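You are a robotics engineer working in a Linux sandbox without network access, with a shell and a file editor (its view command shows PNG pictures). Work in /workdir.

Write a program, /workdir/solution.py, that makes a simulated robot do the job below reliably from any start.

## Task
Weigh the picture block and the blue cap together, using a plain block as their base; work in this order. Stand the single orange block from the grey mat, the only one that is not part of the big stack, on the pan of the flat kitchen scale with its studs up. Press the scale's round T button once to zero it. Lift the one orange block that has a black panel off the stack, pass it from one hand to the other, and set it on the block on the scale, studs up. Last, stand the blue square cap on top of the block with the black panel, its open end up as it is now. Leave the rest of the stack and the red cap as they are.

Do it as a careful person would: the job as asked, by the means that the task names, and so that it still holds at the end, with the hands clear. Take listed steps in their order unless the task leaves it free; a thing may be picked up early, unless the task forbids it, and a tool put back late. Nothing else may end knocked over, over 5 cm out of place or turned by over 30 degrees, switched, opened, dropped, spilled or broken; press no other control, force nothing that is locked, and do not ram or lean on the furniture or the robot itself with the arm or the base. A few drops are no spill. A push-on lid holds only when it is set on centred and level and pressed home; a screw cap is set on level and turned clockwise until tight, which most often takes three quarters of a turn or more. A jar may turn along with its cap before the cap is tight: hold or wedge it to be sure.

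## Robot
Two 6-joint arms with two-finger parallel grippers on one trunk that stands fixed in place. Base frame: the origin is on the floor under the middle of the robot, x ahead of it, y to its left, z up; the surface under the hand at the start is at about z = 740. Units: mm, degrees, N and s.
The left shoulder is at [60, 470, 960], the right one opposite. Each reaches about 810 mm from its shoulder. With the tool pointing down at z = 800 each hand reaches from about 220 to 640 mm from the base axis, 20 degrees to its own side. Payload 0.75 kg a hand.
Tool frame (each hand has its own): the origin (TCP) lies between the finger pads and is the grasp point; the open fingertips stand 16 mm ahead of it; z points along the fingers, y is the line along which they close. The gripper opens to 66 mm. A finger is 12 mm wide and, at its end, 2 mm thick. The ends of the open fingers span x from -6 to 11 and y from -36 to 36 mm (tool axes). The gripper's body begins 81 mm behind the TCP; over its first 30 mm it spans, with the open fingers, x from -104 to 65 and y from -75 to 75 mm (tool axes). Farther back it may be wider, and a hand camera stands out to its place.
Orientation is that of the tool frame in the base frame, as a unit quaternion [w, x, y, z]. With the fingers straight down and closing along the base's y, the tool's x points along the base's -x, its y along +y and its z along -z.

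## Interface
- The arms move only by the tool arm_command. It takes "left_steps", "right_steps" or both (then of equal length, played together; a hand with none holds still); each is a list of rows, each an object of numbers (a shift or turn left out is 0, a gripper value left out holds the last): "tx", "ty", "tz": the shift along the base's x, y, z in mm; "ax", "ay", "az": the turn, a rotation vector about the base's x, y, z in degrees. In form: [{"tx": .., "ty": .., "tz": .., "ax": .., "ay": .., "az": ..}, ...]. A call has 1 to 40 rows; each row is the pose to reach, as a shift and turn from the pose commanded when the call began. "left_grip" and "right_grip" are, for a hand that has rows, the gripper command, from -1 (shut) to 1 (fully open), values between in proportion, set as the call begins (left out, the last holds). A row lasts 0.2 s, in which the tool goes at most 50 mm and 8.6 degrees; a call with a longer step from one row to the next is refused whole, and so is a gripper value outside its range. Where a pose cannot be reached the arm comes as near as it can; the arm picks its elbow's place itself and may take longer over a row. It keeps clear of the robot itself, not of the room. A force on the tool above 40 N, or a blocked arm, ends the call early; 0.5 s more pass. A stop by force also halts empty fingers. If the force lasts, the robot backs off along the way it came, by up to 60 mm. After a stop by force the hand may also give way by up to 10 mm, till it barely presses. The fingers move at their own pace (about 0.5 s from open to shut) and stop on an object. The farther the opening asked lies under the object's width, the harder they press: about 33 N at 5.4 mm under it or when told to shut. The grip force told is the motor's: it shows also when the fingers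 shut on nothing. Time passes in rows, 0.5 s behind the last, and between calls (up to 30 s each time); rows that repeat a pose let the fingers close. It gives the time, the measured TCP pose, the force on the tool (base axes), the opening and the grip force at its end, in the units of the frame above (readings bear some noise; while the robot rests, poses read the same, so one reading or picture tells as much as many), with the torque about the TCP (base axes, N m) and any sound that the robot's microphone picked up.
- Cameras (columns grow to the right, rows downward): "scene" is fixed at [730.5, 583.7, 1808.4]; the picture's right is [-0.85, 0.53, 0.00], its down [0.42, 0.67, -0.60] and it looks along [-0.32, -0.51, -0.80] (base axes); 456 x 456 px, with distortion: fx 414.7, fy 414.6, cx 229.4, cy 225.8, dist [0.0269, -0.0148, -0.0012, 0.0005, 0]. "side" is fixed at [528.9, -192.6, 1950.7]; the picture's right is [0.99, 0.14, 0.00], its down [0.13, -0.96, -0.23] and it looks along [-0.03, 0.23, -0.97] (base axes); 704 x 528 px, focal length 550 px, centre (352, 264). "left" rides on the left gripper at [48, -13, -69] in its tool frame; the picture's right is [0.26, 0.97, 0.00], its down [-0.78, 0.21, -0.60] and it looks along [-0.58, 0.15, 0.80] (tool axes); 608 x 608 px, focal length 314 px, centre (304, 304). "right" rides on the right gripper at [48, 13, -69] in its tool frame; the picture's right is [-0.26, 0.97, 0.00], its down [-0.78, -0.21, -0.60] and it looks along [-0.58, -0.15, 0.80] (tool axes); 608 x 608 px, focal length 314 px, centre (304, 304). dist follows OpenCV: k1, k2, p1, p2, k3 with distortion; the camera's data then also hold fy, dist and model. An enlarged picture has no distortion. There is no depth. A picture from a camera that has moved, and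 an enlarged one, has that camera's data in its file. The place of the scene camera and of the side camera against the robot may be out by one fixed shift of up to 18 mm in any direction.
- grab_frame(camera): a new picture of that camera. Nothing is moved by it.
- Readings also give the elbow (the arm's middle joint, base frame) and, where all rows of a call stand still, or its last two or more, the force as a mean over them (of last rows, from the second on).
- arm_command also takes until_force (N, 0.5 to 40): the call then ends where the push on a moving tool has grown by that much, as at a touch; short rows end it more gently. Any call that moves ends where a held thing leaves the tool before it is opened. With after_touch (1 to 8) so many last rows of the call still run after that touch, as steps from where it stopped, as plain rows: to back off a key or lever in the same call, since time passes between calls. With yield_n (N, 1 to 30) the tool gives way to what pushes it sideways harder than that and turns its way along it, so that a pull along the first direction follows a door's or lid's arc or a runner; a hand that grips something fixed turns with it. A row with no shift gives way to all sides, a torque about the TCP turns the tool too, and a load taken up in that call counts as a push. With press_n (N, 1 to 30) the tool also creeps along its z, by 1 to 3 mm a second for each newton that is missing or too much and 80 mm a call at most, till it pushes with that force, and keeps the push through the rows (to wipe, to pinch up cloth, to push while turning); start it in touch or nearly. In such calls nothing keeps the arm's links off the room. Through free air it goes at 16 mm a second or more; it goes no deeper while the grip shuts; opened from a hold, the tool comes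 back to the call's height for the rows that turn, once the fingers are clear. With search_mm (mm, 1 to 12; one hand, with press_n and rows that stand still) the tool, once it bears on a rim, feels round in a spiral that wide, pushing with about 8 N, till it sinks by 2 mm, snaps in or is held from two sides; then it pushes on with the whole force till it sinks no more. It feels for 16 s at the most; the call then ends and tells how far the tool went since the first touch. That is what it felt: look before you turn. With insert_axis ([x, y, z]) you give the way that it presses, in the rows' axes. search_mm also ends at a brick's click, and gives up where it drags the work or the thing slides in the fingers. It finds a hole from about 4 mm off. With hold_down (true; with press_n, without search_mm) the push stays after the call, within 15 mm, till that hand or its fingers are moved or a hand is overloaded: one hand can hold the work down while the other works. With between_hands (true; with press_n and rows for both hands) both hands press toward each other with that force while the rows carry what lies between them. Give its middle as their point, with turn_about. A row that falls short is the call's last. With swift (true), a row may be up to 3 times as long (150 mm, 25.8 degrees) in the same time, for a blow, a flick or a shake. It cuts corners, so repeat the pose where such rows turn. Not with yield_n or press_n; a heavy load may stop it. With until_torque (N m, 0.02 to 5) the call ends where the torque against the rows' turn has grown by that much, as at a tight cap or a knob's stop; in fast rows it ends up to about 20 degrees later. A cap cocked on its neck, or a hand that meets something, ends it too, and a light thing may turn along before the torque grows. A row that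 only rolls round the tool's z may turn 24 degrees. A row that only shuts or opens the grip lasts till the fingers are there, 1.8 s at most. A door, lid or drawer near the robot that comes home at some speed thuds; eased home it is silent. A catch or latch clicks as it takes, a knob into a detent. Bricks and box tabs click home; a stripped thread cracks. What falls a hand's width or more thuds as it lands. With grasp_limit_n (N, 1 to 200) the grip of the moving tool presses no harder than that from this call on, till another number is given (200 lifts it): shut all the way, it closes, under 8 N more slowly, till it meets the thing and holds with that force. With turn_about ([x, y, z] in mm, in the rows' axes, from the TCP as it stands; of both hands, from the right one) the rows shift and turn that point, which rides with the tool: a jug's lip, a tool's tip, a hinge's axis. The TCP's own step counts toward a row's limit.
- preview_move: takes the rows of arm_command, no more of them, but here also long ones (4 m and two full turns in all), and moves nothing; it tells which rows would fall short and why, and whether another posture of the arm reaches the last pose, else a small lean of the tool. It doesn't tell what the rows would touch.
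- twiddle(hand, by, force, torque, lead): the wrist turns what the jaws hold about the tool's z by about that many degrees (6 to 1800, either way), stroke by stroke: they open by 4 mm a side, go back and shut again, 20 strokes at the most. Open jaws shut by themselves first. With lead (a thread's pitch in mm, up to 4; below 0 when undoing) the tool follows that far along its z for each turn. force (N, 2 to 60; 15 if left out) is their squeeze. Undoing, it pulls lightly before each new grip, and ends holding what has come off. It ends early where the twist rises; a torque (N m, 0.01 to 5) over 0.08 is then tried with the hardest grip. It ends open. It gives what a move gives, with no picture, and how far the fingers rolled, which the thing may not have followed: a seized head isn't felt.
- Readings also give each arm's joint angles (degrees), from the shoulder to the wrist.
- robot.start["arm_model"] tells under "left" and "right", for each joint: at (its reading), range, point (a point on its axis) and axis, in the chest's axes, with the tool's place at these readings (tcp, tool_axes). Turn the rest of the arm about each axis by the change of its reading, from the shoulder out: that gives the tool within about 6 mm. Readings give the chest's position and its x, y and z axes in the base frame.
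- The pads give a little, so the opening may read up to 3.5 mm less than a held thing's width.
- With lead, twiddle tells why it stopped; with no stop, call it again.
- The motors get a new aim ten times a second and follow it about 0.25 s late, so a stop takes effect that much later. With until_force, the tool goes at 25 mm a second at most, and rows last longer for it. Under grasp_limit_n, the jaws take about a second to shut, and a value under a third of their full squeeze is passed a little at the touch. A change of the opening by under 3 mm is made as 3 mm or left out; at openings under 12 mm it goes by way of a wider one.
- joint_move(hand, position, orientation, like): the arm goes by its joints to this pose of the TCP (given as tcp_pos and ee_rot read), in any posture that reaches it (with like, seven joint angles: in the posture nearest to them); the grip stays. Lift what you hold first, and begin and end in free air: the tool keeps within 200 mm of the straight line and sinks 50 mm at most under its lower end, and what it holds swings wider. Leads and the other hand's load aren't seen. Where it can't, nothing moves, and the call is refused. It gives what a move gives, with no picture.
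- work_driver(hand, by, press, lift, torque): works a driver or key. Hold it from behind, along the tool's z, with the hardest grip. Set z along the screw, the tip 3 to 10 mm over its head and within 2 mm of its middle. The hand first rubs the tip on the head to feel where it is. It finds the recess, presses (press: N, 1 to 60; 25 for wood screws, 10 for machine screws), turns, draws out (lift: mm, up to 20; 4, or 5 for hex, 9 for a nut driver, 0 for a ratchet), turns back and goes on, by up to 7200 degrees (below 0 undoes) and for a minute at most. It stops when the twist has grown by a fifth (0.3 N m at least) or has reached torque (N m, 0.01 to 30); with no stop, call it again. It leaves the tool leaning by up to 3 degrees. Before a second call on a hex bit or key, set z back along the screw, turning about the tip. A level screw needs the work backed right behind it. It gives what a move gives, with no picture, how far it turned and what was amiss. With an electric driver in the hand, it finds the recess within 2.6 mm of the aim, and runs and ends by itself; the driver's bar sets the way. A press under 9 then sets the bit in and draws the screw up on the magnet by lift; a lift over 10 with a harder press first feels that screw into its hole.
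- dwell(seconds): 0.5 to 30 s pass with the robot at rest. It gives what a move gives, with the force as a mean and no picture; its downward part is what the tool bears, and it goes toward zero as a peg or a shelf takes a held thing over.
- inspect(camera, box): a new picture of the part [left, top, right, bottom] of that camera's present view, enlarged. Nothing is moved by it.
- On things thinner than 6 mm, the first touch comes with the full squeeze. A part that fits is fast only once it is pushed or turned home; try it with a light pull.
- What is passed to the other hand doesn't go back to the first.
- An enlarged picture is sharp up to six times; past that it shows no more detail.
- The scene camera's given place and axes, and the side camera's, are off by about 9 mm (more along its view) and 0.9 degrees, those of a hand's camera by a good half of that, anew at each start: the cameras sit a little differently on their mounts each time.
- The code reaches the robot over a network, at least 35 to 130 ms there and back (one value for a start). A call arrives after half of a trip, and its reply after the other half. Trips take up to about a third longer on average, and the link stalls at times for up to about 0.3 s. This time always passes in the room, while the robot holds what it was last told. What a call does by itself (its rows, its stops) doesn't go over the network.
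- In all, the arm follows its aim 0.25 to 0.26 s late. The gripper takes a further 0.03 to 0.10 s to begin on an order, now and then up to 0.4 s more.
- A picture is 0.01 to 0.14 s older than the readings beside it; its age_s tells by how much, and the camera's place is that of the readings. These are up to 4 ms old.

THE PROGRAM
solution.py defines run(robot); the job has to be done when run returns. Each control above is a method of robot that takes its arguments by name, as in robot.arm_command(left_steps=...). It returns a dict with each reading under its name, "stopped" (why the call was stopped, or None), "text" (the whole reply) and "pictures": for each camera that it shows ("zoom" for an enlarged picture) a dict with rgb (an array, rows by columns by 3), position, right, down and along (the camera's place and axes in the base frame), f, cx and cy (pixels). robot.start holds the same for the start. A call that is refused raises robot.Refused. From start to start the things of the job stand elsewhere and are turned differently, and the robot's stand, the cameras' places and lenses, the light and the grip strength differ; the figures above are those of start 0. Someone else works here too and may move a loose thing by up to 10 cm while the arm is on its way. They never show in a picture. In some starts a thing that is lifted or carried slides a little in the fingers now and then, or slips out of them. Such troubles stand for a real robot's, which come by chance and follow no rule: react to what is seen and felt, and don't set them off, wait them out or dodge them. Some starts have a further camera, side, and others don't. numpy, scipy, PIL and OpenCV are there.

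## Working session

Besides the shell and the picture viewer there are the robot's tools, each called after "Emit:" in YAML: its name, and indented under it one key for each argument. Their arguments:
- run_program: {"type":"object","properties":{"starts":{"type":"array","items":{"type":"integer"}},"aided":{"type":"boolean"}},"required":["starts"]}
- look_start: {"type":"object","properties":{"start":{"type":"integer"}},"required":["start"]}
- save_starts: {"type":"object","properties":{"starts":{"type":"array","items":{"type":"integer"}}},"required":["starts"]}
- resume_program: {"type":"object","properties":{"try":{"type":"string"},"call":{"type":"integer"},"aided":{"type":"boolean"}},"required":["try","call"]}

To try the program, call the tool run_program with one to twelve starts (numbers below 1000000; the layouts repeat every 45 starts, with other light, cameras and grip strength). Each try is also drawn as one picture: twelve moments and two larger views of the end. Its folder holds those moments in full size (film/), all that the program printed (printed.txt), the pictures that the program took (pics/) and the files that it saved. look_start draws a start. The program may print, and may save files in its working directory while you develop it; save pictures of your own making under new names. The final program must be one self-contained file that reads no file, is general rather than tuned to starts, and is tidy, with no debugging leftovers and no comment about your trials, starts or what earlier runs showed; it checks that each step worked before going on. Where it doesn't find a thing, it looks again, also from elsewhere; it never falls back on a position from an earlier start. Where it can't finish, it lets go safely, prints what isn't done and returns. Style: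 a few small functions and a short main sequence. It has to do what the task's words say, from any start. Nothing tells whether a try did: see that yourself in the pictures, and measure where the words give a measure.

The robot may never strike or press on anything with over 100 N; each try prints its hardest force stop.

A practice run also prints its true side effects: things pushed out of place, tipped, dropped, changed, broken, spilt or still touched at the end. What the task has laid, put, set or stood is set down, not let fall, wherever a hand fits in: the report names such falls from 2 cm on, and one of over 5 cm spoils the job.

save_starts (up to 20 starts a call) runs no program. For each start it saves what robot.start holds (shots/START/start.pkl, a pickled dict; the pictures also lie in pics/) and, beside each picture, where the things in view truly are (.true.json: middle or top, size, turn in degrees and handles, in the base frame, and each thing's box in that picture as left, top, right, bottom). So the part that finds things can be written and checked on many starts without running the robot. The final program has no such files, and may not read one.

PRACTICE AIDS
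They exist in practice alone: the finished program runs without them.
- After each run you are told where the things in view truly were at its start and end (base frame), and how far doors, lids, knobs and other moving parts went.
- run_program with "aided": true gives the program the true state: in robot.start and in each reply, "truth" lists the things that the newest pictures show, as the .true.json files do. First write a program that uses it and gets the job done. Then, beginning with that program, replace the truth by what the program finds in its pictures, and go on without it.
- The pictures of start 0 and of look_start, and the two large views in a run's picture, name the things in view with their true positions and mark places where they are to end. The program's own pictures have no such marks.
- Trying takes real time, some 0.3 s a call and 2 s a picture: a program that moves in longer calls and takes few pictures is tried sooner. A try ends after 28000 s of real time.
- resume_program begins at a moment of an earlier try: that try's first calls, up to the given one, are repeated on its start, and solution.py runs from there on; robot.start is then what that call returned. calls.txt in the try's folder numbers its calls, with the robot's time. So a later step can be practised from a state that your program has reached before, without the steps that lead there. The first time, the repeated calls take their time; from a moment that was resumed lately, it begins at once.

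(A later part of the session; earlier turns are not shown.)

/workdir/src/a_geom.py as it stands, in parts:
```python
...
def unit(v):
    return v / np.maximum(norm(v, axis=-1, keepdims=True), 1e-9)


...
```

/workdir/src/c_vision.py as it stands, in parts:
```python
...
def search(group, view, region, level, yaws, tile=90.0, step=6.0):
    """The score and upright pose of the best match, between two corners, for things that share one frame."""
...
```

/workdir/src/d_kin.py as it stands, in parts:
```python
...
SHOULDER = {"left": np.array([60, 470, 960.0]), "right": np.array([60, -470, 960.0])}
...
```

```bash
cd /workdir && cat src/e_arm.py src/f_cell.py
```

```text
# ---------------------------------------------------------------- an arm

FRICTION = np.array([0.17, 1.0, 0.38, 0.25, 0.33, 0.25])
ROW_KEYS = ("tx", "ty", "tz", "ax", "ay", "az")


class Setback(Exception):
    """Something did not go as planned."""


class Arm:
    """One arm. Its true tool pose is the pose that is read, times an error that its camera measures."""

    def __init__(self, cell, hand):
        self.cell, self.hand = cell, hand
        self.signs = np.array([-1, 1, 1, -1, 1, -1]) if hand == "left" else np.ones(6)
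        self.error, self.lead = np.eye(4), np.zeros(6)
        self.held, self.hold, self.held_width = None, None, 0.0
        self.mount, self.mount_share = None, -1.0
        self.find_mount(cell.robot.start["pictures"][hand])

    def reading(self, name):
        return self.cell.readings[f"{self.hand}_{name}"]

    @property
    def read_pose(self):
        w, x, y, z = self.reading("ee_rot")
        return pose(self.reading("tcp_pos"), Rotation.from_quat([x, y, z, w]).as_matrix())

    @property
    def T(self):
        return self.read_pose @ self.error

    @property
    def width(self):
        return self.reading("gripper_width")

    @property
    def q(self):
        q = np.delete(self.reading("joint angles"), 2) * self.signs
        exact = trace(self.hand, [self.read_pose], q)[0]
        return exact if np.abs(exact - q).max() < 5 else q

    def check(self, reply):
        """Takes in the reply to a move; it is a setback if the load was lost or the move was stopped."""
        self.cell.readings, stopped = reply, reply["stopped"]
        self.cell.clicks += "click" in reply["text"]
        if self.held:
            self.held.T = self.T @ self.hold
            if self.width < 0.6 * self.held_width or "left the tool" in (stopped or ""):
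                lost, self.held = self.held, None
                note("lost", lost, lost.T[:3, 3], self.width, self.held_width, stopped)
                lost.T, lost.doubt = lost.haunts[-1], 0.1
                raise Setback(f"the {lost.name} slipped out of the {self.hand} hand")
        if stopped:
            self.lead = np.zeros(6)
            raise Setback(f"the {self.hand} arm was stopped: {stopped}")

    def command(self, steps, **options):
        rows = [dict(zip(ROW_KEYS, map(float, step))) for step in steps]
        self.check(self.cell.robot.arm_command(**{f"{self.hand}_steps": rows}, **options))

    def swing(self, q, splits=2):
        """Goes to a posture by the joints, in shorter moves if the robot finds no way at once."""
        T = links_at(self.hand, q)[1][0]
        turn, like = np.roll(Rotation.from_matrix(T[:3, :3]).as_quat(), 1), np.insert(q * self.signs, 2, 0)
        try:
            self.check(self.cell.robot.joint_move(hand=self.hand, position=T[:3, 3].tolist(),
                                                  orientation=turn.tolist(), like=like.tolist()))
        except self.cell.robot.Refused:
            note("REFUSED", self.hand, splits, self.q, q)
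            if not splits:
                raise
            for part in (0.35 * self.q + 0.65 * q, q):
                self.swing(part, splits - 1)
        self.lead = np.clip(q - self.q, -FRICTION, FRICTION)

    def play(self, path):
        """Plays joint angles as rows, each joint led by as much as its friction holds it back."""
        aims = [path[0] + self.lead]
        for before, q in zip(path, path[1:]):
            self.lead = np.clip(self.lead + 6 * (q - before), -FRICTION, FRICTION)
            aims.append(q + self.lead)
        poses = straight(*links_at(self.hand, aims)[1], mm=45, degrees=8)
        for first in range(0, len(poses) - 1, 40):
            self.command([step_between(poses[first], T) for T in poses[first + 1:first + 41]])
        distance, angle = gap(self.read_pose, links_at(self.hand, path[-1])[1][0])
        if distance > 35 or angle > 12:
            raise Setback(f"the {self.hand} arm fell short by {distance:.0f} mm and {angle:.0f} degrees")

    def follow(self, path):
        """Follows joint angles; rows can't take the wrist through its flat posture, so there the joints swing."""
        flat = np.flatnonzero(np.abs(path[:, 4]) < 12)
        if len(flat) and path[0, 4] * path[-1, 4] < 0:
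            self.play(path[:flat[0] + 1])
            self.swing(path[flat[-1]])
            path = np.vstack([self.q, path[flat[-1]:]])
        self.play(path)

    def postures(self, T):
        """Both sets of joint angles for a true tool pose."""
        return joints_at(self.hand, T @ inv(self.error))[0]

    def line(self, q, *poses, mm=30.0):
        """Joint angles that take the tool from a posture straight through true poses."""
        read = [links_at(self.hand, q)[1][0]] + [T @ inv(self.error) for T in poses]
        return trace(self.hand, straight(*read, mm=mm, degrees=mm / 5), q)

    def balls(self, path, hull):
        return arm_balls(self.hand, path, np.c_[apply(self.error, hull[:, :3]), hull[:, 3]])

    def glide(self, *poses, mm=20.0):
        self.play(self.line(self.q, *poses, mm=mm))

    def settle(self, T, tolerance=1.0, mm=20.0):
        """Goes straight to a true pose and corrects until the readings agree with it; blocked, it eases off."""
        stalls = 0
        for _ in range(5):
            before, (distance, angle) = self.T, gap(self.T, T)
            if distance < tolerance and angle < tolerance:
                return
            self.glide(T, mm=mm)
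            stalls += distance > 5 and gap(before, self.T)[0] < distance / 4
            if stalls == 2:
                note("BLOCKED", self.hand, distance, step_between(self.T, T), self.reading("wrist_force"))
                way = unit(T[:3, 3] - self.T[:3, 3])
                self.glide(pose(-way * np.clip(-way @ self.reading("wrist_force") - 8, 0, 30)) @ self.T, mm=mm)
                return

    def open(self, width=OPEN):
        self.held = None
        self.command([np.zeros(6)], **{f"{self.hand}_grip": 2 * width / OPEN - 1})

    def view(self):
        """A picture from the hand's camera, placed by where it sees the fingers."""
        picture = self.cell.robot.grab_frame(camera=self.hand)["pictures"][self.hand]
        if self.width > OPEN - 2 and self.mount_share < 0.9:
            self.find_mount(picture)
        view = View(picture, self.hand)
        view.T = self.T @ self.mount
        fingers = gripper_hull(self.width)[:32, :3]
        for side in (-1, 1):
            view.hide(apply(self.T, fingers[side * fingers[:, 1] >= self.width / 2]), 1.0)
        self.cell.other(self).hide_from(view)
        return view

    def place_by(self, view):
        """Takes the tool's true pose from its camera's fitted view."""
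        self.error = inv(self.read_pose) @ view.T @ inv(self.mount)

    def hide_from(self, view):
        """Leaves this arm's fingers, gripper, forearm and upper arm out of a view."""
        centres, radii = self.balls(self.q, gripper_hull(self.width))
        for part in (slice(42), slice(32, -6), slice(-7, None)):
            view.hide(centres[part], radii[part] + 5)
        view.hide(np.array([centres[-6], SHOULDER[self.hand]]), 45.0)

    def find_mount(self, picture):
        """Finds the camera's true place on the hand from the outline of the open fingers."""
        view = View(picture, self.hand)
        given, view.T = inv(self.read_pose) @ view.T, np.eye(4)
        shape = finger_shape(OPEN, given)
        for start in np.vstack([np.zeros(3)] + [size * np.eye(3) for size in (5, -5, 10, -10)]):
            fingers = Thing("fingers", shape, shift(*start))
            share = fit([fingers], [view], {fingers: [4, 4, 4, 0.35, 0.35, 0.35]}, reach=8)[0][0]
            if share > self.mount_share:
                self.mount, self.mount_share = given @ inv(fingers.T), share


# ---------------------------------------------------------------- the work cell and looking at it

def aimed(position, heading, lean, roll=0.0):
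    """A tool pose that leans from straight down toward a heading."""
    return pose(position, rot("ZYZ", [heading, 180 - lean, roll]))


REST = np.array([0, -50, 100, 0, 110, 0.0])
LOOKOUTS = [("left", aimed((270, 150, 1230), 0, 10)), ("right", aimed((280, -290, 1230), 0, 12)),
            ("right", aimed((340, -190, 1230), 52, 55)), ("left", aimed((330, 330, 1200), -50, 12)),
            ("right", aimed((420, -430, 1180), 40, 15)), ("right", aimed((250, -150, 1200), -10, 0))]
KEEP_CLEAR = 30.0
WHOLE_TABLE = ((180, -630), (900, 630))


class Cell:
    """The robot and what is known about the things around it."""

    def __init__(self, robot):
        self.robot, self.readings, self.clicks, self.tried = robot, robot.start, 0, []
        self.surveyed = self.zeroed = self.passed = False
        self.left, self.right = Arm(self, "left"), Arm(self, "right")
        self.corrections = {name: np.eye(4) for name in robot.start["pictures"] if name not in SHOULDER}
        self.base = Thing("plain block", add_block(Shape(ORANGE)), hover=55)
        self.picture = Thing("picture block", picture_block_shape(), hover=70)
        self.cap = Thing("blue cap", cap_shape(BLUE), hover=45)
        self.stack, self.red_cap = Thing("stack", stack_shape()), Thing("red cap", cap_shape(RED))
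        self.scale, self.stand = Thing("scale", scale_shape()), Thing("stand", stand_shape(), np.eye(4), KEEP_CLEAR)

    def things(self, *without):
        every = (self.base, self.picture, self.stack, self.cap, self.red_cap, self.scale, self.stand)
        return [thing for thing in every if thing.T is not None and thing not in without]

    def missing(self):
        return [thing for thing in (self.picture, self.base, self.scale, self.cap, self.red_cap) if thing.T is None]

    def loose_things(self):
        return self.things(self.stand, self.stack, self.left.held, self.right.held)

    def other(self, arm):
        return self.right if arm is self.left else self.left

    def fixed_view(self, name, point=None, radius=190.0):
        """A picture from a fixed camera, enlarged around a point if one is given; None if it isn't in sight."""
        if point is None:
            view = View(self.robot.grab_frame(camera=name)["pictures"][name], name)
        else:
            whole = View(self.robot.start["pictures"][name], name)
            pixel, depth = whole.project(apply(inv(self.corrections[name]), point))
            if not whole.sees(pixel):
                return None
            half = np.minimum(radius * whole.f / depth, whole.size.min() / 2 - 1)
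            pixel = pixel.clip(half, whole.size - half)
            box = [int(edge) for edge in (*(pixel - half), *(pixel + half))]
            view = View(self.robot.inspect(camera=name, box=box)["pictures"]["zoom"], name)
        view.T = self.corrections[name] @ view.T
        self.left.hide_from(view)
        self.right.hide_from(view)
        return view

    def room(self, arm, path, hull, things, other=None):
        """The least clearance of an arm along a path; the other arm stands as it is unless its posture is given."""
        centres, radii = arm.balls(path, hull)
        second = self.other(arm)
        theirs, their_radii = second.balls(second.q if other is None else other, gripper_hull(OPEN))
        between = (cdist(centres, theirs) - radii[:, None] - their_radii).min()
        return min(between - KEEP_CLEAR / 2, clearance(centres, radii, things))

    def travel(self, arm, goal):
        """Takes an empty hand to a posture, by way of raised ones where things are in the way."""
        start, hull, things = arm.q, gripper_hull(arm.width), self.things()
        leave, arrive = (np.r_[q[0], -15, 70, q[3:]] for q in (start, goal))
        routes = [(start, *vias, goal) for vias in ([], [arrive], [leave], [leave, arrive])]
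        enough = min(self.room(arm, [start, goal], hull, things) - 3, 35)
        rooms = [min(self.room(arm, sweep(*route), hull, things), enough) for route in routes]
        note("travel", arm.hand, rooms, enough)
        if max(rooms) < min(enough, 5) and goal is not REST:
            raise Setback(f"the {arm.hand} arm has no free way")
        for q in sweep(*routes[np.argmax(rooms)], degrees=60)[1:]:
            try:
                arm.swing(q)
            except self.robot.Refused:
                arm.follow(sweep(arm.q, q))
        arm.error = np.eye(4)

    def park(self, arm):
        if np.abs(arm.q - REST).max() > 10 and not arm.held:
            self.travel(arm, REST)


def register(view, things):
    """Turns a view so that the known things lie where it shows them."""
    turns = []
    for thing in things:
        score, T = search([thing], view, around(thing, 90), thing.T[2, 3], [yaw_of(thing.T)])
        if score > 0.55:
            sight = thing.middle - view.T[:3, 3]
            turns.append(np.cross(unit(sight + T[:3, 3] - thing.T[:3, 3]), unit(sight)))
    if turns:
        view.T = stepped(view.T, np.r_[0, 0, 0, np.degrees(np.median(turns, 0))])


def around(thing, distance):
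    return thing.T[:2, 3] - distance, thing.T[:2, 3] + distance


def places(cell, thing):
    """Where a thing may stand: regions, levels and yaws."""
    nearly_square = np.arange(-20, 21, 4)
    if thing is cell.scale:
        return [(((180, -360), (630, 450)), TABLE, nearly_square)]
    if thing is cell.picture and cell.stack.T is None:
        return [(((540, 60), (900, 600)), STACK_FOOT, nearly_square)]
    yaws = {cell.base: np.arange(0, 180, 6), cell.picture: np.arange(0, 360, 6)}.get(thing, np.arange(0, 90, 9))
    supports = {cell.base: [(cell.scale, SCALE_HEIGHT)], cell.cap: [(cell.picture, STUD_TOP)],
                cell.picture: [(cell.stack, 0), (cell.stack, 25), (cell.base, BODY), (cell.base, STUD_TOP)]}
    return [(WHOLE_TABLE, TABLE, yaws)] + [(around(support, 90), support.T[2, 3] + height, yaws)
                                           for support, height in supports.get(thing, []) if cell.surveyed
                                           and support.T is not None]


def room_at(cell, thing, T, *supports):
    """The clearance around the sides of a thing at a pose."""
    return clearance(apply(T, np.maximum(bulk(thing), (-np.inf, -np.inf, 40))), 0, cell.things(thing, *supports))


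def locate(cell, things, views, slack, guesses, reach, enough=0.75, anchors=()):
    """Fits from the best guess at the first pose in `slack`; returns the share of each outline that is met."""
    results, given = [], {item: item.T for item in slack}
    for span, guess in product((reach, 2 * reach), guesses):
        for item, T in (given | {next(iter(slack)): guess}).items():
            item.T = T
        shares = [share * (count > 20) for share, count in fit(things, views, slack, cell.things(), span, anchors)]
        score = shares[0] + 0.3 * sum(shares[1:2]) - 0.03 * bool(results)
        results.append((score, shares, {item: item.T for item in slack}))
        _, shares, poses = max(results, key=lambda result: result[0])
        if shares[0] > (enough if len(results) < len(guesses) else 0.75):
            break
    for item, T in poses.items():
        item.T = T
    note("locate", things[0], [r[1][0] for r in results])
    return shares


def confirm(cell, thing, views, guesses):
    """Looks for a thing near some poses; its place is unknown if it is at none of them, or inside the stack."""
    seen = guesses and locate(cell, [thing], views, {thing: RESTING}, guesses, 12, 0.85)[0] > 0.6 + thing.doubt
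    if not seen or room_at(cell, thing, thing.T, *cell.loose_things()) < -12:
        thing.T = None


def recheck(cell, thing, views):
    """Keeps a thing's pose if the views show it there, else looks where it has lately been."""
    known = thing.T
    confirm(cell, thing, views, [] if thing.doubt else [known] + thing.haunts[:-3:-1])
    note("recheck", thing, thing.T is not None and step_between(known, thing.T))
    if thing.T is None:
        thing.haunts.append(known)
    elif max(gap(known, thing.T)) < 5:
        thing.T = known


def find(cell, thing, view):
    """Searches a view for a thing; at first the picture block is sought together with its stack."""
    group = [thing, cell.stack] if thing is cell.picture and cell.stack.T is None else [thing]
    finds = {}
    for region, level, yaws in places(cell, thing):
        score, T = search(group, view, region, level, yaws)
        if score > 0.62 and room_at(cell, thing, T, *group) > -20:
            finds[score] = shift(z=level - T[2, 3]) @ T
    if cell.surveyed:
        confirm(cell, thing, [view], [finds[score] for score in sorted(finds)[::-1]] + thing.haunts[:-4:-1])
    elif finds:
        for member in group:
            member.T = finds[max(finds)]


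def find_missing(cell, view):
    for thing in cell.missing():
        find(cell, thing, view)


def look_out(cell, arm, T):
    """Searches from a lookout of a hand; returns the view, and its pose as it was given."""
    cell.travel(arm, trace(arm.hand, [T], REST)[0])
    view = arm.view()
    given = view.T
    register(view, cell.loose_things())
    fit(cell.loose_things(), [view], {view: HAND_CAMERA}, cell.things(), 12)
    find_missing(cell, view)
    cell.park(arm)
    return view, given


def fit_map(cell, sought, given):
    """Fits newly found things and the views to one another; the first fit also corrects the fixed cameras."""
    views, found = list(given), [thing for thing in sought if thing.T is not None]
    if not found:
        return
    fixed = [] if cell.surveyed else [view for view in views if view.camera not in SHOULDER]
    slack = dict.fromkeys(found, RESTING * (5, 5, 1, 1, 1, 1)) | dict.fromkeys(fixed, FIXED_CAMERA)
    slack |= {view: HAND_CAMERA for view in views if view.camera in SHOULDER}
    for reach in (35, 12):
        shares = fit(cell.loose_things(), views, slack, cell.things(), reach, given)
        if not cell.surveyed:
            cell.stack.T = cell.picture.T
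    note("map", views, cell.loose_things(), cell, shares, [t.T[:3, 3] for t in cell.loose_things()])
    for thing, (share, _) in zip(cell.loose_things(), shares):
        if thing in found and share < 0.55:
            thing.T = None
    for view in fixed:
        cell.corrections[view.camera] = view.T @ inv(given[view]) @ cell.corrections[view.camera]


def survey(cell):
    """Checks the known things and finds the others, with the fixed cameras and from as many lookouts as it takes."""
    views = [cell.fixed_view(name) for name in sorted(cell.corrections, reverse=True)]
    given = {view: view.T for view in views}
    for thing in cell.loose_things():
        recheck(cell, thing, views)
    sought = cell.missing()
    for view in views:
        if not cell.surveyed:
            register(view, cell.loose_things())
        find_missing(cell, view)
    if cell.surveyed:
        fit_map(cell, sought, given)
    for number, (hand, T) in enumerate(LOOKOUTS):
        arm = getattr(cell, hand)
        if (cell.missing() or number < 2 and not cell.surveyed) and not arm.held:
            given.update([look_out(cell, arm, T)])
    fit_map(cell, sought, given)
    needed = [thing.name for thing in cell.missing() if thing is not cell.red_cap]
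    if needed:
        for thing in cell.things(cell.stand) if not cell.surveyed else ():
            thing.T = None
        raise Setback("not found standing: " + ", ".join(needed))
    cell.surveyed = True


def sight(cell, arm, things, reach=25.0):
    """Measures the hand's true pose against things that its camera sees; returns the view."""
    view = arm.view()
    guesses = [view.T @ pose(rotation=rot("xy", turn)) for turn in ((0, 0), (4, 0), (-4, 0), (0, 4), (0, -4))]
    guesses += [view.T @ shift(z=depth) for depth in (-15, 15)]
    share = locate(cell, things, [view], {view: HAND_CAMERA}, guesses, reach, 0.97, {view: view.T})[0]
    distance, angle = gap(guesses[0], view.T)
    note("sight", view, things, cell, share, 99, step_between(guesses[0], view.T))
    if share < 0.55 + things[0].doubt or distance > 40 or angle > 15:
        things[0].doubt = min(2 * things[0].doubt, 0.2)
        raise Setback(f"the {things[0].name} is not where it was")
    arm.place_by(view)
    if things[0] is cell.scale and cell.base.T[2, 3] > 750: note("ink", shows_weight(cell, view))
    return view


def shows_weight(cell, view):
    """Whether writing is in plain sight at both ends of the scale's display; "0 g" takes up only its middle."""
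    ends = [list(product(range(-8, 9), end * np.arange(17, 27), [0])) for end in (-1, 1)]
    points = apply(cell.scale.T @ shift(*DISPLAY), ends)
    pixels = view.project(points)[0]
    light = sample(view.rgb, pixels).max(-1)
    ink = np.mean(light < 0.6 * np.percentile(light, 75, axis=1, keepdims=True), 1)
    hidden = ray_entries(cell.base, view.T[:3, 3], np.vstack(points) + (6, 0, 0)).min() < 1
    note("inks", view.sees(pixels).all(), hidden, list(ink))
    return view.sees(pixels).all() and not hidden and ink.min() > 0.05


def watch(cell, thing, supports, witness=None, holder=None):
    """Measures a thing against its supports with the fixed cameras and a free hand's camera."""
    point = np.mean([each.middle for each in [thing, *supports[:1]]], 0)
    views = [view for view in (cell.fixed_view(name, point) for name in cell.corrections) if view]
    slack = {view: FIXED_CAMERA / 3 for view in views if supports}
    if witness:
        views.append(witness.view())
        slack[views[-1]] = HAND_CAMERA
    before, guesses = thing.T, [thing.T]
    if holder:
        guesses += [holder.T @ pose(rotation=rot("y", sag)) @ holder.hold for sag in (12, -12, 24, -24)]
    shares = locate(cell, [thing] + supports, views, {thing: LOOSE if holder else RESTING} | slack, guesses, 30)
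    if supports and shares[1] < 0.7:
        shares[1] = fit(supports[:1], views, {supports[0]: RESTING / 8}, cell.things(), 6)[0][0]
        note("refit", supports[0], shares[1], supports[0].T[:3, 3])
    note("watch", views, [thing] + supports, cell, shares, step_between(before, thing.T), tilt_of(thing.T))
    for each, share in zip([thing] + supports[:1], shares):
        if share < 0.45:
            thing.T = before
            raise Setback(f"the {each.name} is not seen where it should be")
    if witness:
        witness.place_by(views[-1])
    if holder:
        holder.hold = inv(holder.T) @ thing.T
```

```bash
cd /workdir && cat src/d_kin.py; cat t13.py; ls runs/060_start127; cut -c1-220 runs/060_start127/log.txt | head -70
```

```text
# ---------------------------------------------------------------- kinematics and clearance

SHOULDER = {"left": np.array([60, 470, 960.0]), "right": np.array([60, -470, 960.0])}
UPPER_ARM, FOREARM, HAND, CRANK = 305.9, 300.0, 199.7, 11.25
LOWEST, HIGHEST = np.array([(-175, -104, 18, -175, -105, -175), (175, 70, 178, 175, 126, 175)])
FINGERTIP = np.array([4.5, 0, 16])
OPEN = 66.0


def links_at(hand, q):
    """Elbow positions and tool poses for rows of joint angles."""
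    q = np.atleast_2d(q)
    upper, lower = (rot("ZY", np.c_[q[:, 0], q[:, 1] + pitch]) for pitch in (CRANK, q[:, 2]))
    elbow, T = SHOULDER[hand] + UPPER_ARM * upper[..., 2], np.tile(np.eye(4), (len(q), 1, 1))
    T[:, :3, :3] = lower @ rot("ZYZ", q[:, 3:])
    T[:, :3, 3] = elbow + FOREARM * lower[..., 2] + HAND * T[:, :3, 2]
    return elbow, T


def joints_at(hand, poses):
    """Both sets of joint angles for each tool pose; out of reach, the arm is stretched straight."""
    T = np.reshape(poses, (-1, 4, 4))
    wrist = T[:, :3, 3] - HAND * T[:, :3, 2] - SHOULDER[hand]
    span, azimuth = norm(wrist, axis=1), np.arctan2(wrist[:, 1], wrist[:, 0])
    pitch = np.arccos(wrist[:, 2] / span)
    rise, fall = (np.arccos(np.clip((a * a + span ** 2 - b * b) / (2 * a * span), -1, 1))
                  for a, b in ((UPPER_ARM, FOREARM), (FOREARM, UPPER_ARM)))
    M = rot("ZY", np.degrees(np.c_[azimuth, pitch + fall])).transpose(0, 2, 1) @ T[:, :3, :3]
    q = np.degrees(np.c_[azimuth, pitch - rise, rise + fall, np.arctan2(M[:, 1, 2], M[:, 0, 2]),
                         np.arccos(M[:, 2, 2].clip(-1, 1)), np.arctan2(M[:, 2, 1], -M[:, 2, 0])])
    q += (0, -CRANK, CRANK, 0, 0, 0)
    return np.stack([q, (q * (1, 1, 1, 1, -1, 1) + (180, 180, 180, 0, 180, 0)) % 360 - 180], 1)


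def leeway(q):
    """Degrees left to the nearest joint limit."""
    return np.minimum(q - LOWEST, HIGHEST - q).min(-1)


def straight(*poses, mm=20.0, degrees=4.0):
    """Poses at short intervals along straight lines through the given ones."""
    line = [poses[0]]
    for A, B in zip(poses, poses[1:]):
        step = step_between(A, B)
        count = int(max(norm(step[:3]) / mm, norm(step[3:]) / degrees)) + 1
        line += [stepped(A, step * k / count) for k in range(1, count + 1)]
    return line


def trace(hand, poses, q):
    """Joint angles along the poses, going on from q without a flip of the wrist."""
    path = []
    for pair in joints_at(hand, poses):
        pair = q + (pair - q + 180) % 360 - 180
        q = pair[np.abs(pair - q).sum(1).argmin()]
        path.append(q)


def sweep(*postures, degrees=3.0):
    """Joint angles at short intervals through the given postures."""
    legs = [np.linspace(a, b, int((np.abs(b - a) / degrees).max()) + 2)[1:] for a, b in zip(postures, postures[1:])]
    return np.vstack([postures[0]] + legs)


@cache
def gripper_hull(width):
    """Balls (x, y, z, radius) that outline the gripper in the tool frame."""
    sections = [(16, -0.4, 9.3, 0, 2), (-5, -8, 13.5, 2, 10), (-30, -17, 19, 4, 22), (-50, -26, 31, 6, 24)]
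    fingers = [(x, side * (width / 2 + y), z, 0.5) for z, *edges in sections
               for x, y, side in product(edges[:2], edges[2:], (-1, 1))]
    rail = product((-14, 14), np.linspace(-63, 63, 5), [-96], [16])
    cameras = [(55, -13, -77, 12), (55, 13, -77, 12), (-55, 0, -118, 18), (-88, 0, -114, 27)]
    return np.array([*fingers, *rail, *cameras, *product([0], [0], (-140, -170, -200), [42])])


def arm_balls(hand, q, hull):
    """The balls of a hull and of the forearm in the base frame, for rows of joint angles."""
    elbow, T = links_at(hand, q)
    wrist = T[:, :3, 3] - HAND * T[:, :3, 2]
    forearm = np.linspace(elbow, wrist, 6, endpoint=False, axis=1)
    centres = np.concatenate([hull[:, :3] @ T[:, :3, :3].transpose(0, 2, 1) + T[:, None, :3, 3], forearm], 1)
    return centres.reshape(-1, 3), np.tile(np.r_[hull[:, 3], [40] * 6], len(T))


def bulk(thing):
    """Points spread through a thing's main box, in its frame."""
    corners = thing.shape.corners[0]
    return np.array(list(product(*(np.linspace(a, b, int((b - a) / 35) + 2)
                                   for a, b in zip(corners.min(0), corners.max(0))))))


def clearance(centres, radii, things, enough=40.0):
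    """The least distance from balls to the table and the things, up to `enough`.

    The fingers, whose balls have a radius of a half, keep half of a thing's margin; mere points keep none."""
    radii = np.broadcast_to(radii, len(centres))
    least = min(enough, (centres[:, 2] - radii).min() - TABLE)
    for thing in things:
        local, sizes = apply(inv(thing.T), centres), radii + thing.margin * np.minimum(radii, 1)
        for planes, corners in zip(thing.shape.planes, thing.shape.corners):
            beyond = np.maximum(corners.min(0) - local, local - corners.max(0))
            near = beyond.max(1) < sizes + least
            if near.any():
                depth = (local[near] @ planes[:, :3].T - planes[:, 3]).max(1)
                outside = norm(beyond[near].clip(0), axis=1)
                least = min(least, (np.where(outside > 0, np.maximum(depth, outside), depth) - sizes[near]).min())
    return least


from dev import *
import time,copy
def note(*a): pass
class R: pass
def fake(s):
    r=R();r.start=copy.copy(load(s));cell=Cell(r);T=fulltruth(s)
    rd=dict(r.start);cell.readings=rd
    for h in ('left','right'):
        P=links_at(h,REST)[1][0];rd[h+'_tcp_pos']=P[:3,3];rd[h+'_ee_rot']=np.roll(Rotation.from_matrix(P[:3,:3]).as_quat(),1)
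        rd[h+'_joint angles']=np.insert(REST,2,0)
    cell.base.T,cell.picture.T,cell.stack.T,cell.cap.T,cell.red_cap.T,cell.scale.T=T['block'],T['star'],T['star'],T['blue'],T['red'],T['pan']
    return cell
def gname(g):
    lean=np.degrees(np.arccos(-g[2,2]));return '%s%d%s'%('s' if abs(g[0,1])>.5 else 'a',round(lean),'u' if g[2,0]>.01 else 'd' if g[2,0]<-.01 else '')
def pn(p): return 'NONE' if p.arm is None else '%.1f %s %s'%(p.cost,p.arm.hand[0],gname(p.grasp))
def zs(c,p):
    q=p.arm.line(p.start,*approach(c.picture.T@p.grasp)[1:])[-1]
    k,path=way_across(c,p.arm,c.picture,p.grasp,q,c.picture.hover@c.picture.T,p.goal)
    return ' z%s'%((links_at('left',path)[1]@inv(p.grasp))[::len(path)//7+1,2,3].astype(int)-740)
if __name__=='__main__':
  for s in range(int(sys.argv[1]),int(sys.argv[2])):
    c=fake(s);t0=time.time();o='%2d'%s
    p=plan_relay(c,[c.left,c.right],c.base,block_grasps(),base_goals(c));o+=' base '+pn(p)
    if p.sequel: o+=' via %s %d '%(p.goal[:2,3],yaw_of(p.goal))+pn(p.sequel);p=p.sequel
    c.base.T=p.goal;o+=' %s %d (%.0fs)'%(np.round(apply(inv(c.scale.T),p.goal[:3,3])-PAN)[:2].astype(int),yaw_of(p.goal)%180,time.time()-t0)
    p=plan_press(c);o+=' | press '+pn(p);t0=time.time()
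    G=c.base.T@shift(z=BODY);GG=np.array([G,G@upright((0,0,0),180)]);p=plan_offer(c,GG);o+=' | pass '+pn(p)
    if p.arm: o+=zs(c,p)+' %s %d '%(p.goal[:3,3].astype(int),yaw_of(p.goal))+pn(plan_taking(c,p.goal,p.grasp,GG))+' (%.0fs)'%(time.time()-t0)
    c.picture.T=G;t0=time.time()
    goals=columns((G@upright((0,0,STUD_TOP),y),0) for y in range(0,360,15))
    p=plan_relay(c,[c.left,c.right],c.cap,cap_grasps(),goals);o+=' | cap '+pn(p)+(' via' if p.sequel else '')+' (%.0fs)'%(time.time()-t0)
    print(o,flush=True)
calls.txt
film
film.png
log.txt
ov001.jpg
ov002.jpg
ov003.jpg
ov004.jpg
ov005.jpg
ov006.jpg
ov007.jpg
ov008.jpg
ov009.jpg
ov010.jpg
ov011.jpg
ov012.jpg
ov013.jpg
ov014.jpg
ov015.jpg
ov016.jpg
ov017.jpg
ov018.jpg
ov019.jpg
ov020.jpg
ov021.jpg
ov022.jpg
ov023.jpg
ov024.jpg
ov025.jpg
ov026.jpg
ov027.jpg
ov028.jpg
pics
printed.txt
solution.py
  1.3 travel left (35 35 35 35) 35
  3.9 travel right (35 35 35 35) 35
  5.2 travel left (35 35 35 35) 35
 13.8 travel left (35 35 35 35) 35
 17.2 travel right (35 35 35 35) 35
 18.9 travel right (35 35 35 35) 35
 21.1 map #4 plain block ((0.95 437) (0.97 513) (0.90 427) (0.87 324) (0.92 520)) ([ 672.5 -149.1  739.9] [800.9 424.7 898.7] [404.6   1.5 740.3] [358.7 411.8 739. ] [347.6 190.9 741.4])
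 21.1 STEP standing the plain block on the scale
 21.1 plan plain block 7.53 right [22.7 25.4 82.9  3.7 26.7 -5. ] [365.6 190.8 759.4] False
 21.1 travel right (35 35 35 35) 35
 54.2 locate plain block (0.98)
 54.2 sight #5 plain block 0.98 99 [ 1.1 -7.   1.5  2.3 -2.7 -1.7]
 58.1 locate plain block (0.94 0.94 0.94 0.96 0.94 0.94 0.94)
 58.1 sight #6 plain block 0.94 99 [ 0.9 -1.6 -0.3  0.2 -0.3  0.5]
 66.2 gripped 52.80 31.00 [ 0.9  1.9 -4.7  0.3 -0.4  0.5]
 69.3 carry [24.  47.1 55.   1.7 36.3 -3.8] [ 67.4  58.5  29.2 -21.3  56.   31.9] 36.27 z [54 55 57 60 64 70 74]
 71.7 locate plain block (1.00)
 71.7 watch #8 plain block (1.00) [-5.3 10.3  1.5  1.3 -0.6  0.6] 0.66
 71.7 truth plain block (548.00 55.00 875.00) -146.00 tilt 1 | est [553.9  45.8 875.2] 123.73 0.66
 71.7 carry [ 44.5  51.6  42.8 -10.2  45.7  13.6] [ 66.7  58.9  27.9 -20.8  58.1  30.8] 45.72 z [71 71 71 72 73 74]
 74.9 witness 2.07 [ 17.2  35.   99.7 -56.3 100.6 -37.7]
 74.9 travel left (35 35 35 35) 35
 78.1 locate scale (0.75 0.66 0.72 0.70 0.58 0.73 0.73 0.73 0.73 0.73 0.72 0.73 0.73 0.72)
 78.1 sight #9 scale 0.75 99 [  6.  -11.8  -9.5   2.1   2.9  -0.7]
 78.1 inks True True (0.00 0.00)
 78.1 ink False
 78.1 locate plain block (0.96)
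 78.1 watch #12 plain block (0.96 0.87 0.93) [-6.5  2.9  1.  -0.2  0.8  0.6] 0.59
 78.1 truth plain block (356.00 202.00 876.00) -139.00 tilt 0 | est [361.  193.5 878.3] 130.29 0.59
 80.3 SETBACK the right arm was stopped: stopped in row 2 (right hand): the force on the tool passed its limit at 40 N (the readings are from after the stop); the commanded pose is now the measured one ((block (360.00 19
 81.1 travel left (35 35 35 35) 35
 85.7 locate picture block (0.99)
 85.7 recheck picture block [ 0.1 -0.   0.1  0.   0.  -0.1]
 85.7 locate blue cap (0.88)
 85.7 recheck blue cap [-0.2 -0.1  0.1 -0.  -0.   0.2]
 85.7 locate red cap (0.98)
 85.7 recheck red cap [-0.1  0.4 -0.2 -0.  -0.   0.3]
 85.7 locate scale (0.91)
 85.7 recheck scale [ 2.3 -0.6 -0.2  0.  -0.   0.4]
 85.7 STEP standing the plain block on the scale
 85.7 carry [ 66.2  58.8  29.3 -21.1  57.8  30.4] [ 68.3  54.3  37.5 -29.9  58.4  46.4] 57.43 z [68 68 68 71 74 74]
 85.7 locate plain block (0.94)
 85.7 watch #14 plain block (0.94) [ 1.7  0.5 -1.9 -0.1 -0.6  0.1] 1.43
 85.7 truth plain block (361.00 196.00 871.00) -140.00 tilt 1 | est [366.1 188.1 870.1] 130.11 1.43
 85.7 carry [ 66.2  58.8  29.3 -21.1  57.8  30.4] [ 68.2  54.   37.6 -29.2  58.6  46.2] 57.56 z [66 66 66 70 74 74]
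 89.8 SETBACK the right arm was stopped: stopped in row 5 (right hand): the force on the tool passed its limit at 40 N (the readings are from after the stop); the commanded pose is now the measured one ((block (357.00 19
 91.2 locate picture block (0.99)
 91.2 recheck picture block [ 0.1 -0.   0.1  0.   0.  -0.1]
 91.2 locate blue cap (0.92)
 91.2 recheck blue cap [-0.4 -0.1  0.1 -0.  -0.   0.4]
 91.2 locate red cap (0.99)
 91.2 recheck red cap [-0.1  0.4 -0.2 -0.  -0.   0.3]
 91.2 locate scale (0.91)
 91.2 recheck scale [ 2.  -0.2 -0.2  0.   0.   0.1]
 91.2 STEP standing the plain block on the scale
 91.2 carry [ 66.9  59.1  25.8 -22.   63.2  32.5] [ 64.9  53.7  38.2 -21.4  52.6  31.8] 52.56 z [79 79 79 74 74]
 91.2 locate plain block (0.93)
 91.2 watch #16 plain block (0.93) [ 0.1 -0.4 -1.7 -0.1  0.1 -0. ] 2.69
 91.2 truth plain block (357.00 191.00 882.00) -143.00 tilt 2 | est [362.3 183.5 880.8] 127.21 2.69
 91.2 carry [ 66.9  59.1  25.8 -22.   63.2  32.5] [ 64.9  53.5  38.4 -21.4  52.4  31.8] 52.44 z [77 77 77 74 74]
 95.6 SETBACK the right arm was stopped: stopped in row 6 (right hand): the force on the tool passed its limit at 40 N (the readings are from after the stop); the commanded pose is now the measured one ((block (365.00 18
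 97.0 locate picture block (0.99)
 97.0 recheck picture block [ 0.1 -0.   0.1  0.   0.  -0.1]
 97.0 locate blue cap (0.84)
 97.0 recheck blue cap [-0.3 -0.1  0.  -0.  -0.   0.3]
 97.0 locate red cap (0.98)
 97.0 recheck red cap [-0.1  0.4 -0.1 -0.  -0.   0.3]
 97.0 locate scale (0.87)
 97.0 recheck scale [ 2.4 -0.3 -0.2  0.  -0.   0.3]
 97.0 STEP standing the plain block on the scale
```

```bash
cd /workdir && sed -n 1,80p runs/060_start127/calls.txt | cut -c1-260; cat x_dev.py
```

```text
1 1.3 s arm_command
2 3.1 s joint_move
3 3.9 s arm_command
4 5.2 s joint_move
5 5.3 s grab_frame
6 5.3 s grab_frame
7 12.4 s joint_move
8 13.8 s joint_move
9 13.9 s grab_frame
10 15.8 s joint_move
11 17.2 s joint_move
12 18.9 s joint_move
13 18.9 s grab_frame
14 21.1 s joint_move
15 52.6 s joint_move
16 54.2 s joint_move
17 54.2 s grab_frame
18 55.8 s arm_command
19 56.6 s arm_command
20 57.3 s arm_command
21 58.1 s arm_command
22 58.1 s grab_frame
23 59.1 s arm_command
24 59.9 s arm_command
25 60.8 s arm_command
26 61.6 s arm_command
27 62.3 s arm_command
28 63.9 s arm_command
29 64.7 s arm_command
30 66.2 s arm_command
31 68.1 s arm_command
32 69.3 s arm_command
33 71.7 s arm_command
34 71.7 s inspect
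35 71.8 s inspect
36 71.9 s grab_frame
37 74.9 s arm_command
38 76.5 s joint_move
39 78.1 s joint_move
40 78.1 s grab_frame
41 78.8 s inspect
42 78.8 s inspect
43 78.9 s grab_frame
44 79.1 s grab_frame
45 80.3 s arm_command
46 80.3 s grab_frame
47 81.1 s arm_command
48 82.7 s joint_move
49 84.3 s joint_move
50 85.7 s arm_command
51 85.7 s grab_frame
52 85.7 s grab_frame
53 88.1 s inspect
54 88.2 s inspect
55 88.3 s grab_frame
56 89.8 s arm_command
57 89.9 s grab_frame
58 91.2 s arm_command
59 91.3 s grab_frame
60 91.3 s grab_frame
61 93.8 s inspect
62 93.8 s inspect
63 93.9 s grab_frame
64 95.6 s arm_command
65 95.6 s grab_frame
66 97.0 s arm_command
67 97.0 s grab_frame
68 97.1 s grab_frame
69 99.5 s inspect
70 99.5 s inspect
71 99.6 s grab_frame
72 101.5 s arm_command
73 101.5 s grab_frame
74 102.9 s arm_command
75 102.9 s grab_frame
76 103.0 s grab_frame
77 105.4 s inspect
78 105.5 s inspect
79 105.6 s grab_frame
80 107.5 s arm_command
import pickle,os
np.set_printoptions(precision=1,suppress=True,linewidth=200,legacy='1.25')
_n=[0];_log=open('log.txt','w');CELL=[None]
def overlay(view,things,scene=()):
    im=np.ascontiguousarray((view.rgb[:,:,::-1]).clip(0,255).astype(np.uint8))
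    scene=list(things)+[t for t in scene if t not in things]
    for t in things:
        m=match_edges(t,view,scene,3,False)
        if m is None: continue
        e,n=edge_errors(t,view,m)[:2]
        for p,ok in zip(view.project(apply(t.T,m[0]))[0],m[3]&(abs(e)<.8+n)):
            cv2.circle(im,tuple(np.rint(p*16).astype(int)),24,(0,255,0) if ok else (255,0,255),-1,cv2.LINE_AA,4)
    return im
def fmt(a):
    if isinstance(a,(float,np.floating)): return '%.2f'%a
    if isinstance(a,(list,tuple)): return '('+' '.join(fmt(x) for x in a)+')'
    if isinstance(a,Thing): return a.name
    return str(a)
def note(tag,*a):
    if a and isinstance(a[0],(View,list)) and len(a)>2 and isinstance(a[2],Cell):
        views=a[0] if isinstance(a[0],list) else [a[0]]
        for v in views:
            _n[0]+=1;im=overlay(v,a[1],a[2].things());cv2.putText(im,'%d %s %s'%(_n[0],tag,v.camera),(5,20),0,.7,(255,255,0),2)
            cv2.imwrite('ov%03d.jpg'%_n[0],im)
        tag+=' #%d %s'%(_n[0],a[1][0].name);a=a[3:]
    print('%5.1f'%CELL[0].readings['time'] if CELL[0] else '',tag,*map(fmt,a),file=_log,flush=True)
def true_things(robot):
    if 'truth' not in robot.start: return []
    return robot.grab_frame(camera='side' if 'side' in robot.start['pictures'] else 'scene').get('truth',[])
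def near_truth(robot,thing):
    ts=[t for t in true_things(robot) if 'centre' in t and t['name'] in('block','star block','cap marker')]
    if not ts: return
    c=thing.middle;t=min(ts,key=lambda t:norm(np.array(t['centre'])-c))
    note('truth',thing.name,t['centre'],t['yaw'],'tilt',t.get('tilt'),'| est',apply(thing.T,(0,0,63.5 if 'block' in thing.name else 47)),yaw_of(thing.T),tilt_of(thing.T))
def true_brief(robot):
    return [(t['name'],t['centre'],t['yaw'],t.get('tilt')) for t in true_things(robot) if 'centre' in t and t['name'] in('block','star block','cap marker','scale')]
_run=run
def run(robot):
    import traceback,time
    t0=time.process_time()
    try: _run(robot)
    except Exception: note('CRASH',traceback.format_exc());print('CRASH',traceback.format_exc()[-300:])
    note('cpu',time.process_time()-t0)
_note=note;_seen=[]
class Enough(Exception): pass
def note(tag,*a):
    _note(tag,*a)
    if tag=='SETBACK':
        _seen.append(str(a[0]))
        if 'slipped' not in _seen[-1] and _seen.count(_seen[-1])>=3: raise Enough()
```

```bash
cd /workdir && grep -h "carry" runs/0[45]*_start*/log.txt runs/060*/log.txt | python3 -c "
import sys,re
import numpy as np
v=[]
for l in sys.stdin:
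    m=re.findall(r'\[([^\]]*)\]',l)
    try: v.append(float(m[1].split()[2]))
    except Exception as e: pass
v=np.array(v);print(len(v),np.percentile(v,[0,1,2,5,10,25,50]))
print(np.sort(v)[:60])
"; grep -l "passed its limit" runs/*/log.txt
```

```text
822 [27.9   37.8   38.242 48.1   53.21  63.2   75.4  ]
[27.9 28.8 29.2 34.4 35.7 36.7 37.5 37.6 37.8 37.8 37.9 37.9 37.9 37.9
 38.2 38.2 38.2 38.3 38.3 38.4 38.4 39.  39.5 40.3 40.9 42.4 44.3 44.5
 44.8 45.6 45.8 46.2 46.3 46.4 47.1 47.3 47.4 47.4 47.4 47.7 48.  48.1
 48.1 48.1 48.4 48.4 48.9 49.1 49.2 49.3 49.7 49.8 49.8 50.4 50.6 50.6
 50.8 50.8 51.1 51.1]
runs/060_start127/log.txt
```

```bash
cd /workdir && cat mk.sh && cp solution.py /tmp/sol_dev_backup.py && cat src/a_geom.py src/d_kin.py > solution.py && cat >> solution.py <<'E'
def run(robot):
    r=robot.start
    def show(r): print(r['stopped'],r['right_joint angles'],r['right_wrist_force'],r['right_tcp_pos'])
    show(r)
    p=np.array(r['right_tcp_pos']);o=r['right_ee_rot'];like=r['right_joint angles']
    d=unit((SHOULDER['right']-p)*(1,1,0))
    r=robot.joint_move(hand='right',position=(p+30*d).tolist(),orientation=list(o),like=list(like));show(r)
    for k in range(8):
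        r=robot.arm_command(right_steps=[dict(tx=-4*d[0]*1.0,ty=-4*d[1]*1.0,tz=-10.0)]*2);show(r)
        r=robot.arm_command(right_steps=[dict(tz=10.0)]*2);show(r)
E
head -20 src/a_geom.py
```

```text
#!/bin/bash
cat src/*.py "$@" > solution.py; python3 -c "import solution"
"""Weigh the picture block and the blue cap on a plain block that stands on the scale.

The things are found by fitting their shapes to the edges in the pictures. The blocks are wider than the
gripper opens and are held by a stud; the cap is held by a wall. Before each step the program looks at the
whole scene, and it always works on the first step that is not seen to be done.

Units are mm and degrees; poses are 4 x 4 matrices in the robot's base frame.
A thing's frame has its origin in the middle of its foot, z up and x along its length.
"""
from collections import namedtuple
from contextlib import suppress
from functools import cache, partial
from itertools import dropwhile, product

import cv2
import numpy as np
from scipy.spatial.distance import cdist
from scipy.spatial.transform import Rotation

# ---------------------------------------------------------------- geometry
```

Emit:
resume_program:
  try: "060_start127"
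  call: 45
  aided: true

```text
start 127: the program ran to its end; ended at 97 s after 17 calls; force stops 1, the hardest at 40 N; side effects: block moved is still touched; picture: runs/061_start127/film.png
truly, at the start (base frame, mm): block middle [666.0, -138.0, 803.0], turned -155.0 degrees; scale pan top [360.0, 200.0, 758.0], turned -90.0 degrees; scale tare button middle [256.0, 145.0, 759.0], slid to -0.0 (shut 0.0, open 2.0); star block middle [794.0, 433.0, 962.0], turned -93.0 degrees; cap marker middle [399.0, 11.0, 787.0], turned -124.0 degrees
truly, at the end (base frame, mm): block middle [357.0, 193.0, 822.0], turned -140.0 degrees; scale pan top [360.0, 200.0, 758.0], turned -90.0 degrees; scale tare button middle [256.0, 145.0, 759.0], slid to -0.0 (shut 0.0, open 2.0); star block middle [794.0, 433.0, 962.0], turned -93.0 degrees; cap marker middle [399.0, 11.0, 787.0], turned -124.0 degrees; cap marker middle [352.0, 420.0, 787.0], turned -90.0 degrees; scale middle [342.0, 200.0, 749.0], turned -90.0 degrees; block middle [793.0, 433.0, 860.0], turned -93.0 degrees; block middle [798.0, 535.0, 860.0], turned -93.0 degrees; block middle [797.0, 536.0, 962.0], turned -93.0 degrees
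truly, parts that move: scale tare button slides from 0 (shut) to 2 (open) mm: -0 at the start, -0 to -0 on the way, -0 at the end
stopped in row 2 (right hand): the force on the tool passed its limit at 40 N (the readings are from after the stop); the commanded pose is now the measured one [66.1, 58.3, 0.0, 36.8, -22.9, 51.2, 33.6] [-8.9, -25.0, -4.9] [397.6, 143.6, 887.3]
None [66.2, 50.3, 0.0, 54.7, -26.6, 43.0, 38.7] [12.2, 26.9, 2.6] [385.2, 117.1, 873.5]
None [66.2, 50.2, 0.0, 54.9, -26.7, 42.8, 38.8] [-8.0, -17.1, 6.3] [385.0, 117.1, 873.5]
None [66.3, 50.2, 0.0, 54.6, -26.3, 43.4, 38.6] [-7.3, -17.2, -1.3] [384.6, 116.7, 873.3]
None [66.3, 51.2, 0.0, 52.9, -26.3, 43.6, 38.3] [-11.1, -25.6, 5.2] [386.4, 120.7, 873.4]
None [66.3, 51.4, 0.0, 52.3, -25.7, 44.4, 37.8] [-9.2, -21.5, -1.6] [385.9, 120.7, 873.5]
None [66.3, 52.5, 0.0, 50.5, -25.7, 44.5, 37.4] [-11.0, -27.0, 5.6] [388.1, 125.6, 873.3]
None [66.3, 52.6, 0.0, 49.9, -25.0, 45.6, 36.9] [-11.2, -26.2, -1.4] [387.1, 124.7, 873.2]
None [66.3, 53.5, 0.0, 48.4, -25.2, 45.6, 36.8] [-12.1, -26.6, 6.0] [389.2, 128.3, 873.1]
None [66.3, 53.6, 0.0, 48.0, -24.7, 46.4, 36.4] [-12.5, -29.2, -0.5] [388.5, 127.5, 873.6]
None [66.3, 54.5, 0.0, 46.4, -24.7, 46.5, 36.2] [-11.1, -26.9, 4.7] [390.6, 131.5, 873.2]
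None [66.3, 54.9, 0.0, 45.5, -24.4, 47.3, 35.9] [-8.5, -21.8, -0.6] [390.7, 132.0, 873.2]
None [66.3, 56.1, 0.0, 43.5, -24.3, 47.4, 35.3] [-12.5, -30.0, 3.7] [392.5, 136.3, 872.9]
None [66.3, 56.2, 0.0, 42.9, -23.7, 48.7, 35.1] [-11.9, -32.1, -1.0] [391.7, 134.9, 873.6]
None [66.3, 57.6, 0.0, 40.6, -23.7, 48.8, 34.5] [-13.1, -30.7, 3.9] [394.2, 140.0, 873.2]
None [66.3, 57.8, 0.0, 39.8, -23.1, 50.0, 34.2] [-14.5, -32.5, -1.3] [393.4, 139.0, 873.6]
None [66.3, 59.2, 0.0, 37.5, -23.1, 50.2, 33.7] [-13.7, -30.9, 4.8] [395.9, 143.8, 873.0]
None [66.3, 59.3, 0.0, 36.9, -22.7, 51.3, 33.5] [-13.8, -32.3, -1.3] [395.0, 142.4, 873.4]
```

```bash
cd /workdir && ls shots | tr '\n' ' '; cat dev.py | head -60; grep -h "carry" runs/0[45]*_start*/log.txt runs/060*/log.txt -H | python3 -c "
import sys,re,collections
import numpy as np
d=collections.defaultdict(list)
for l in sys.stdin:
    m=re.findall(r'\[([^\]]*)\]',l)
    s=int(re.search(r'start(\d+)',l)[1])%45 if 'start' in l else -1
    try: d[s].append(min(float(m[1].split()[2]),float(m[0].split()[2])))
    except Exception as e: pass
for s in sorted(d): print(s,min(d[s]),end=' | ')
"
```

```text
0 1 10 11 12 13 14 15 16 17 18 19 2 20 21 22 23 24 25 26 27 28 29 3 4 5 6 7 8 9 import glob,sys
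exec(''.join(open(f).read() for f in sorted(glob.glob('/workdir/src/*.py'))))
from u import load,truth,loadpic
def overlay(view,things,scene=(),k=1):
    im=np.ascontiguousarray(view.rgb[:,:,::-1].clip(0,255).astype(np.uint8))
    im=cv2.resize(im,None,fx=k,fy=k,interpolation=cv2.INTER_CUBIC)
    scene=list(things)+[t for t in scene if t not in things]
    for t in things:
        m=match_edges(t,view,scene,3,False)
        if m is None: continue
        e,n=edge_errors(t,view,m)[:2]
        px=(view.project(apply(t.T,m[0]))[0]+.5)*k-.5
        for p,ok in zip(px,m[3]&(abs(e)<.8+n)):
            cv2.circle(im,tuple(np.rint(p*16).astype(int)),20,(0,255,0) if ok else (255,0,255),-1,cv2.LINE_AA,4)
    return im
def sheet(ims,cols,w=None,out='/workdir/v/a.png'):
    if w: ims=[cv2.resize(im,(w,int(w*im.shape[0]/im.shape[1])),interpolation=cv2.INTER_AREA) for im in ims]
    H=max(i.shape[0] for i in ims);W=max(i.shape[1] for i in ims)
    o=np.zeros(((len(ims)+cols-1)//cols*H,cols*W,3),np.uint8)
    for k,im in enumerate(ims): o[k//cols*H:k//cols*H+im.shape[0],k%cols*W:k%cols*W+im.shape[1]]=im
    cv2.imwrite(out,o)
def truepose(t):
    if 'top' in t: return upright([t['top'][0]-18,t['top'][1],740],t['yaw']+90)
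    return upright([*t['centre'][:2],t['foot_top_z'][0]],t['yaw']+90)
np.set_printoptions(precision=1,suppress=True,linewidth=160)

import pickle
def unview(d):
    v=View.__new__(View);v.__dict__.update(d);v.rgb=v.rgb.astype(np.float32);v.free=v.free.astype(np.float32);return v
def fulltruth(s):
    T=truth(s)
    if 'red' not in T: T['red']=dict(centre=[T['pan']['top'][0]-8,T['pan']['top'][1]+220],foot_top_z=[740],yaw=-90)
    return {k:truepose(t) for k,t in T.items()}
0 61.1 | 1 48.1 | 2 64.1 | 3 59.7 | 4 59.4 | 5 28.8 | 6 66.3 | 7 51.4 | 8 59.1 | 9 58.7 | 10 61.1 | 11 52.7 | 12 44.3 | 13 55.8 | 14 65.5 | 15 52.5 | 16 26.9 | 17 83.4 | 18 95.3 | 19 58.6 | 20 11.3 | 21 34.4 | 22 40.9 | 23 65.6 | 24 48.1 | 25 40.3 | 26 52.3 | 27 35.7 | 28 52.9 | 29 58.3 | 32 62.6 | 33 50.8 | 34 50.8 | 37 16.9 | 39 52.3 | 
```

Emit:
save_starts:
  starts: [30,31,32,33,34,35,36,37,38,39]

```text
shots/30: start.pkl, pics/000_scene.true.json, pics/000_right.true.json, pics/000_left.true.json, pics/000_side.true.json
shots/31: start.pkl, pics/000_scene.true.json, pics/000_right.true.json, pics/000_left.true.json, pics/000_side.true.json
shots/32: start.pkl, pics/000_scene.true.json, pics/000_right.true.json, pics/000_left.true.json, pics/000_side.true.json
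shots/33: start.pkl, pics/000_scene.true.json, pics/000_right.true.json, pics/000_left.true.json, pics/000_side.true.json
shots/34: start.pkl, pics/000_scene.true.json, pics/000_right.true.json, pics/000_left.true.json, pics/000_side.true.json
shots/35: start.pkl, pics/000_scene.true.json, pics/000_right.true.json, pics/000_left.true.json, pics/000_side.true.json
shots/36: start.pkl, pics/000_scene.true.json, pics/000_right.true.json, pics/000_left.true.json, pics/000_side.true.json
shots/37: start.pkl, pics/000_scene.true.json, pics/000_right.true.json, pics/000_left.true.json, pics/000_side.true.json
shots/38: start.pkl, pics/000_scene.true.json, pics/000_right.true.json, pics/000_left.true.json, pics/000_side.true.json
shots/39: start.pkl, pics/000_scene.true.json, pics/000_right.true.json, pics/000_left.true.json, pics/000_side.true.json
```

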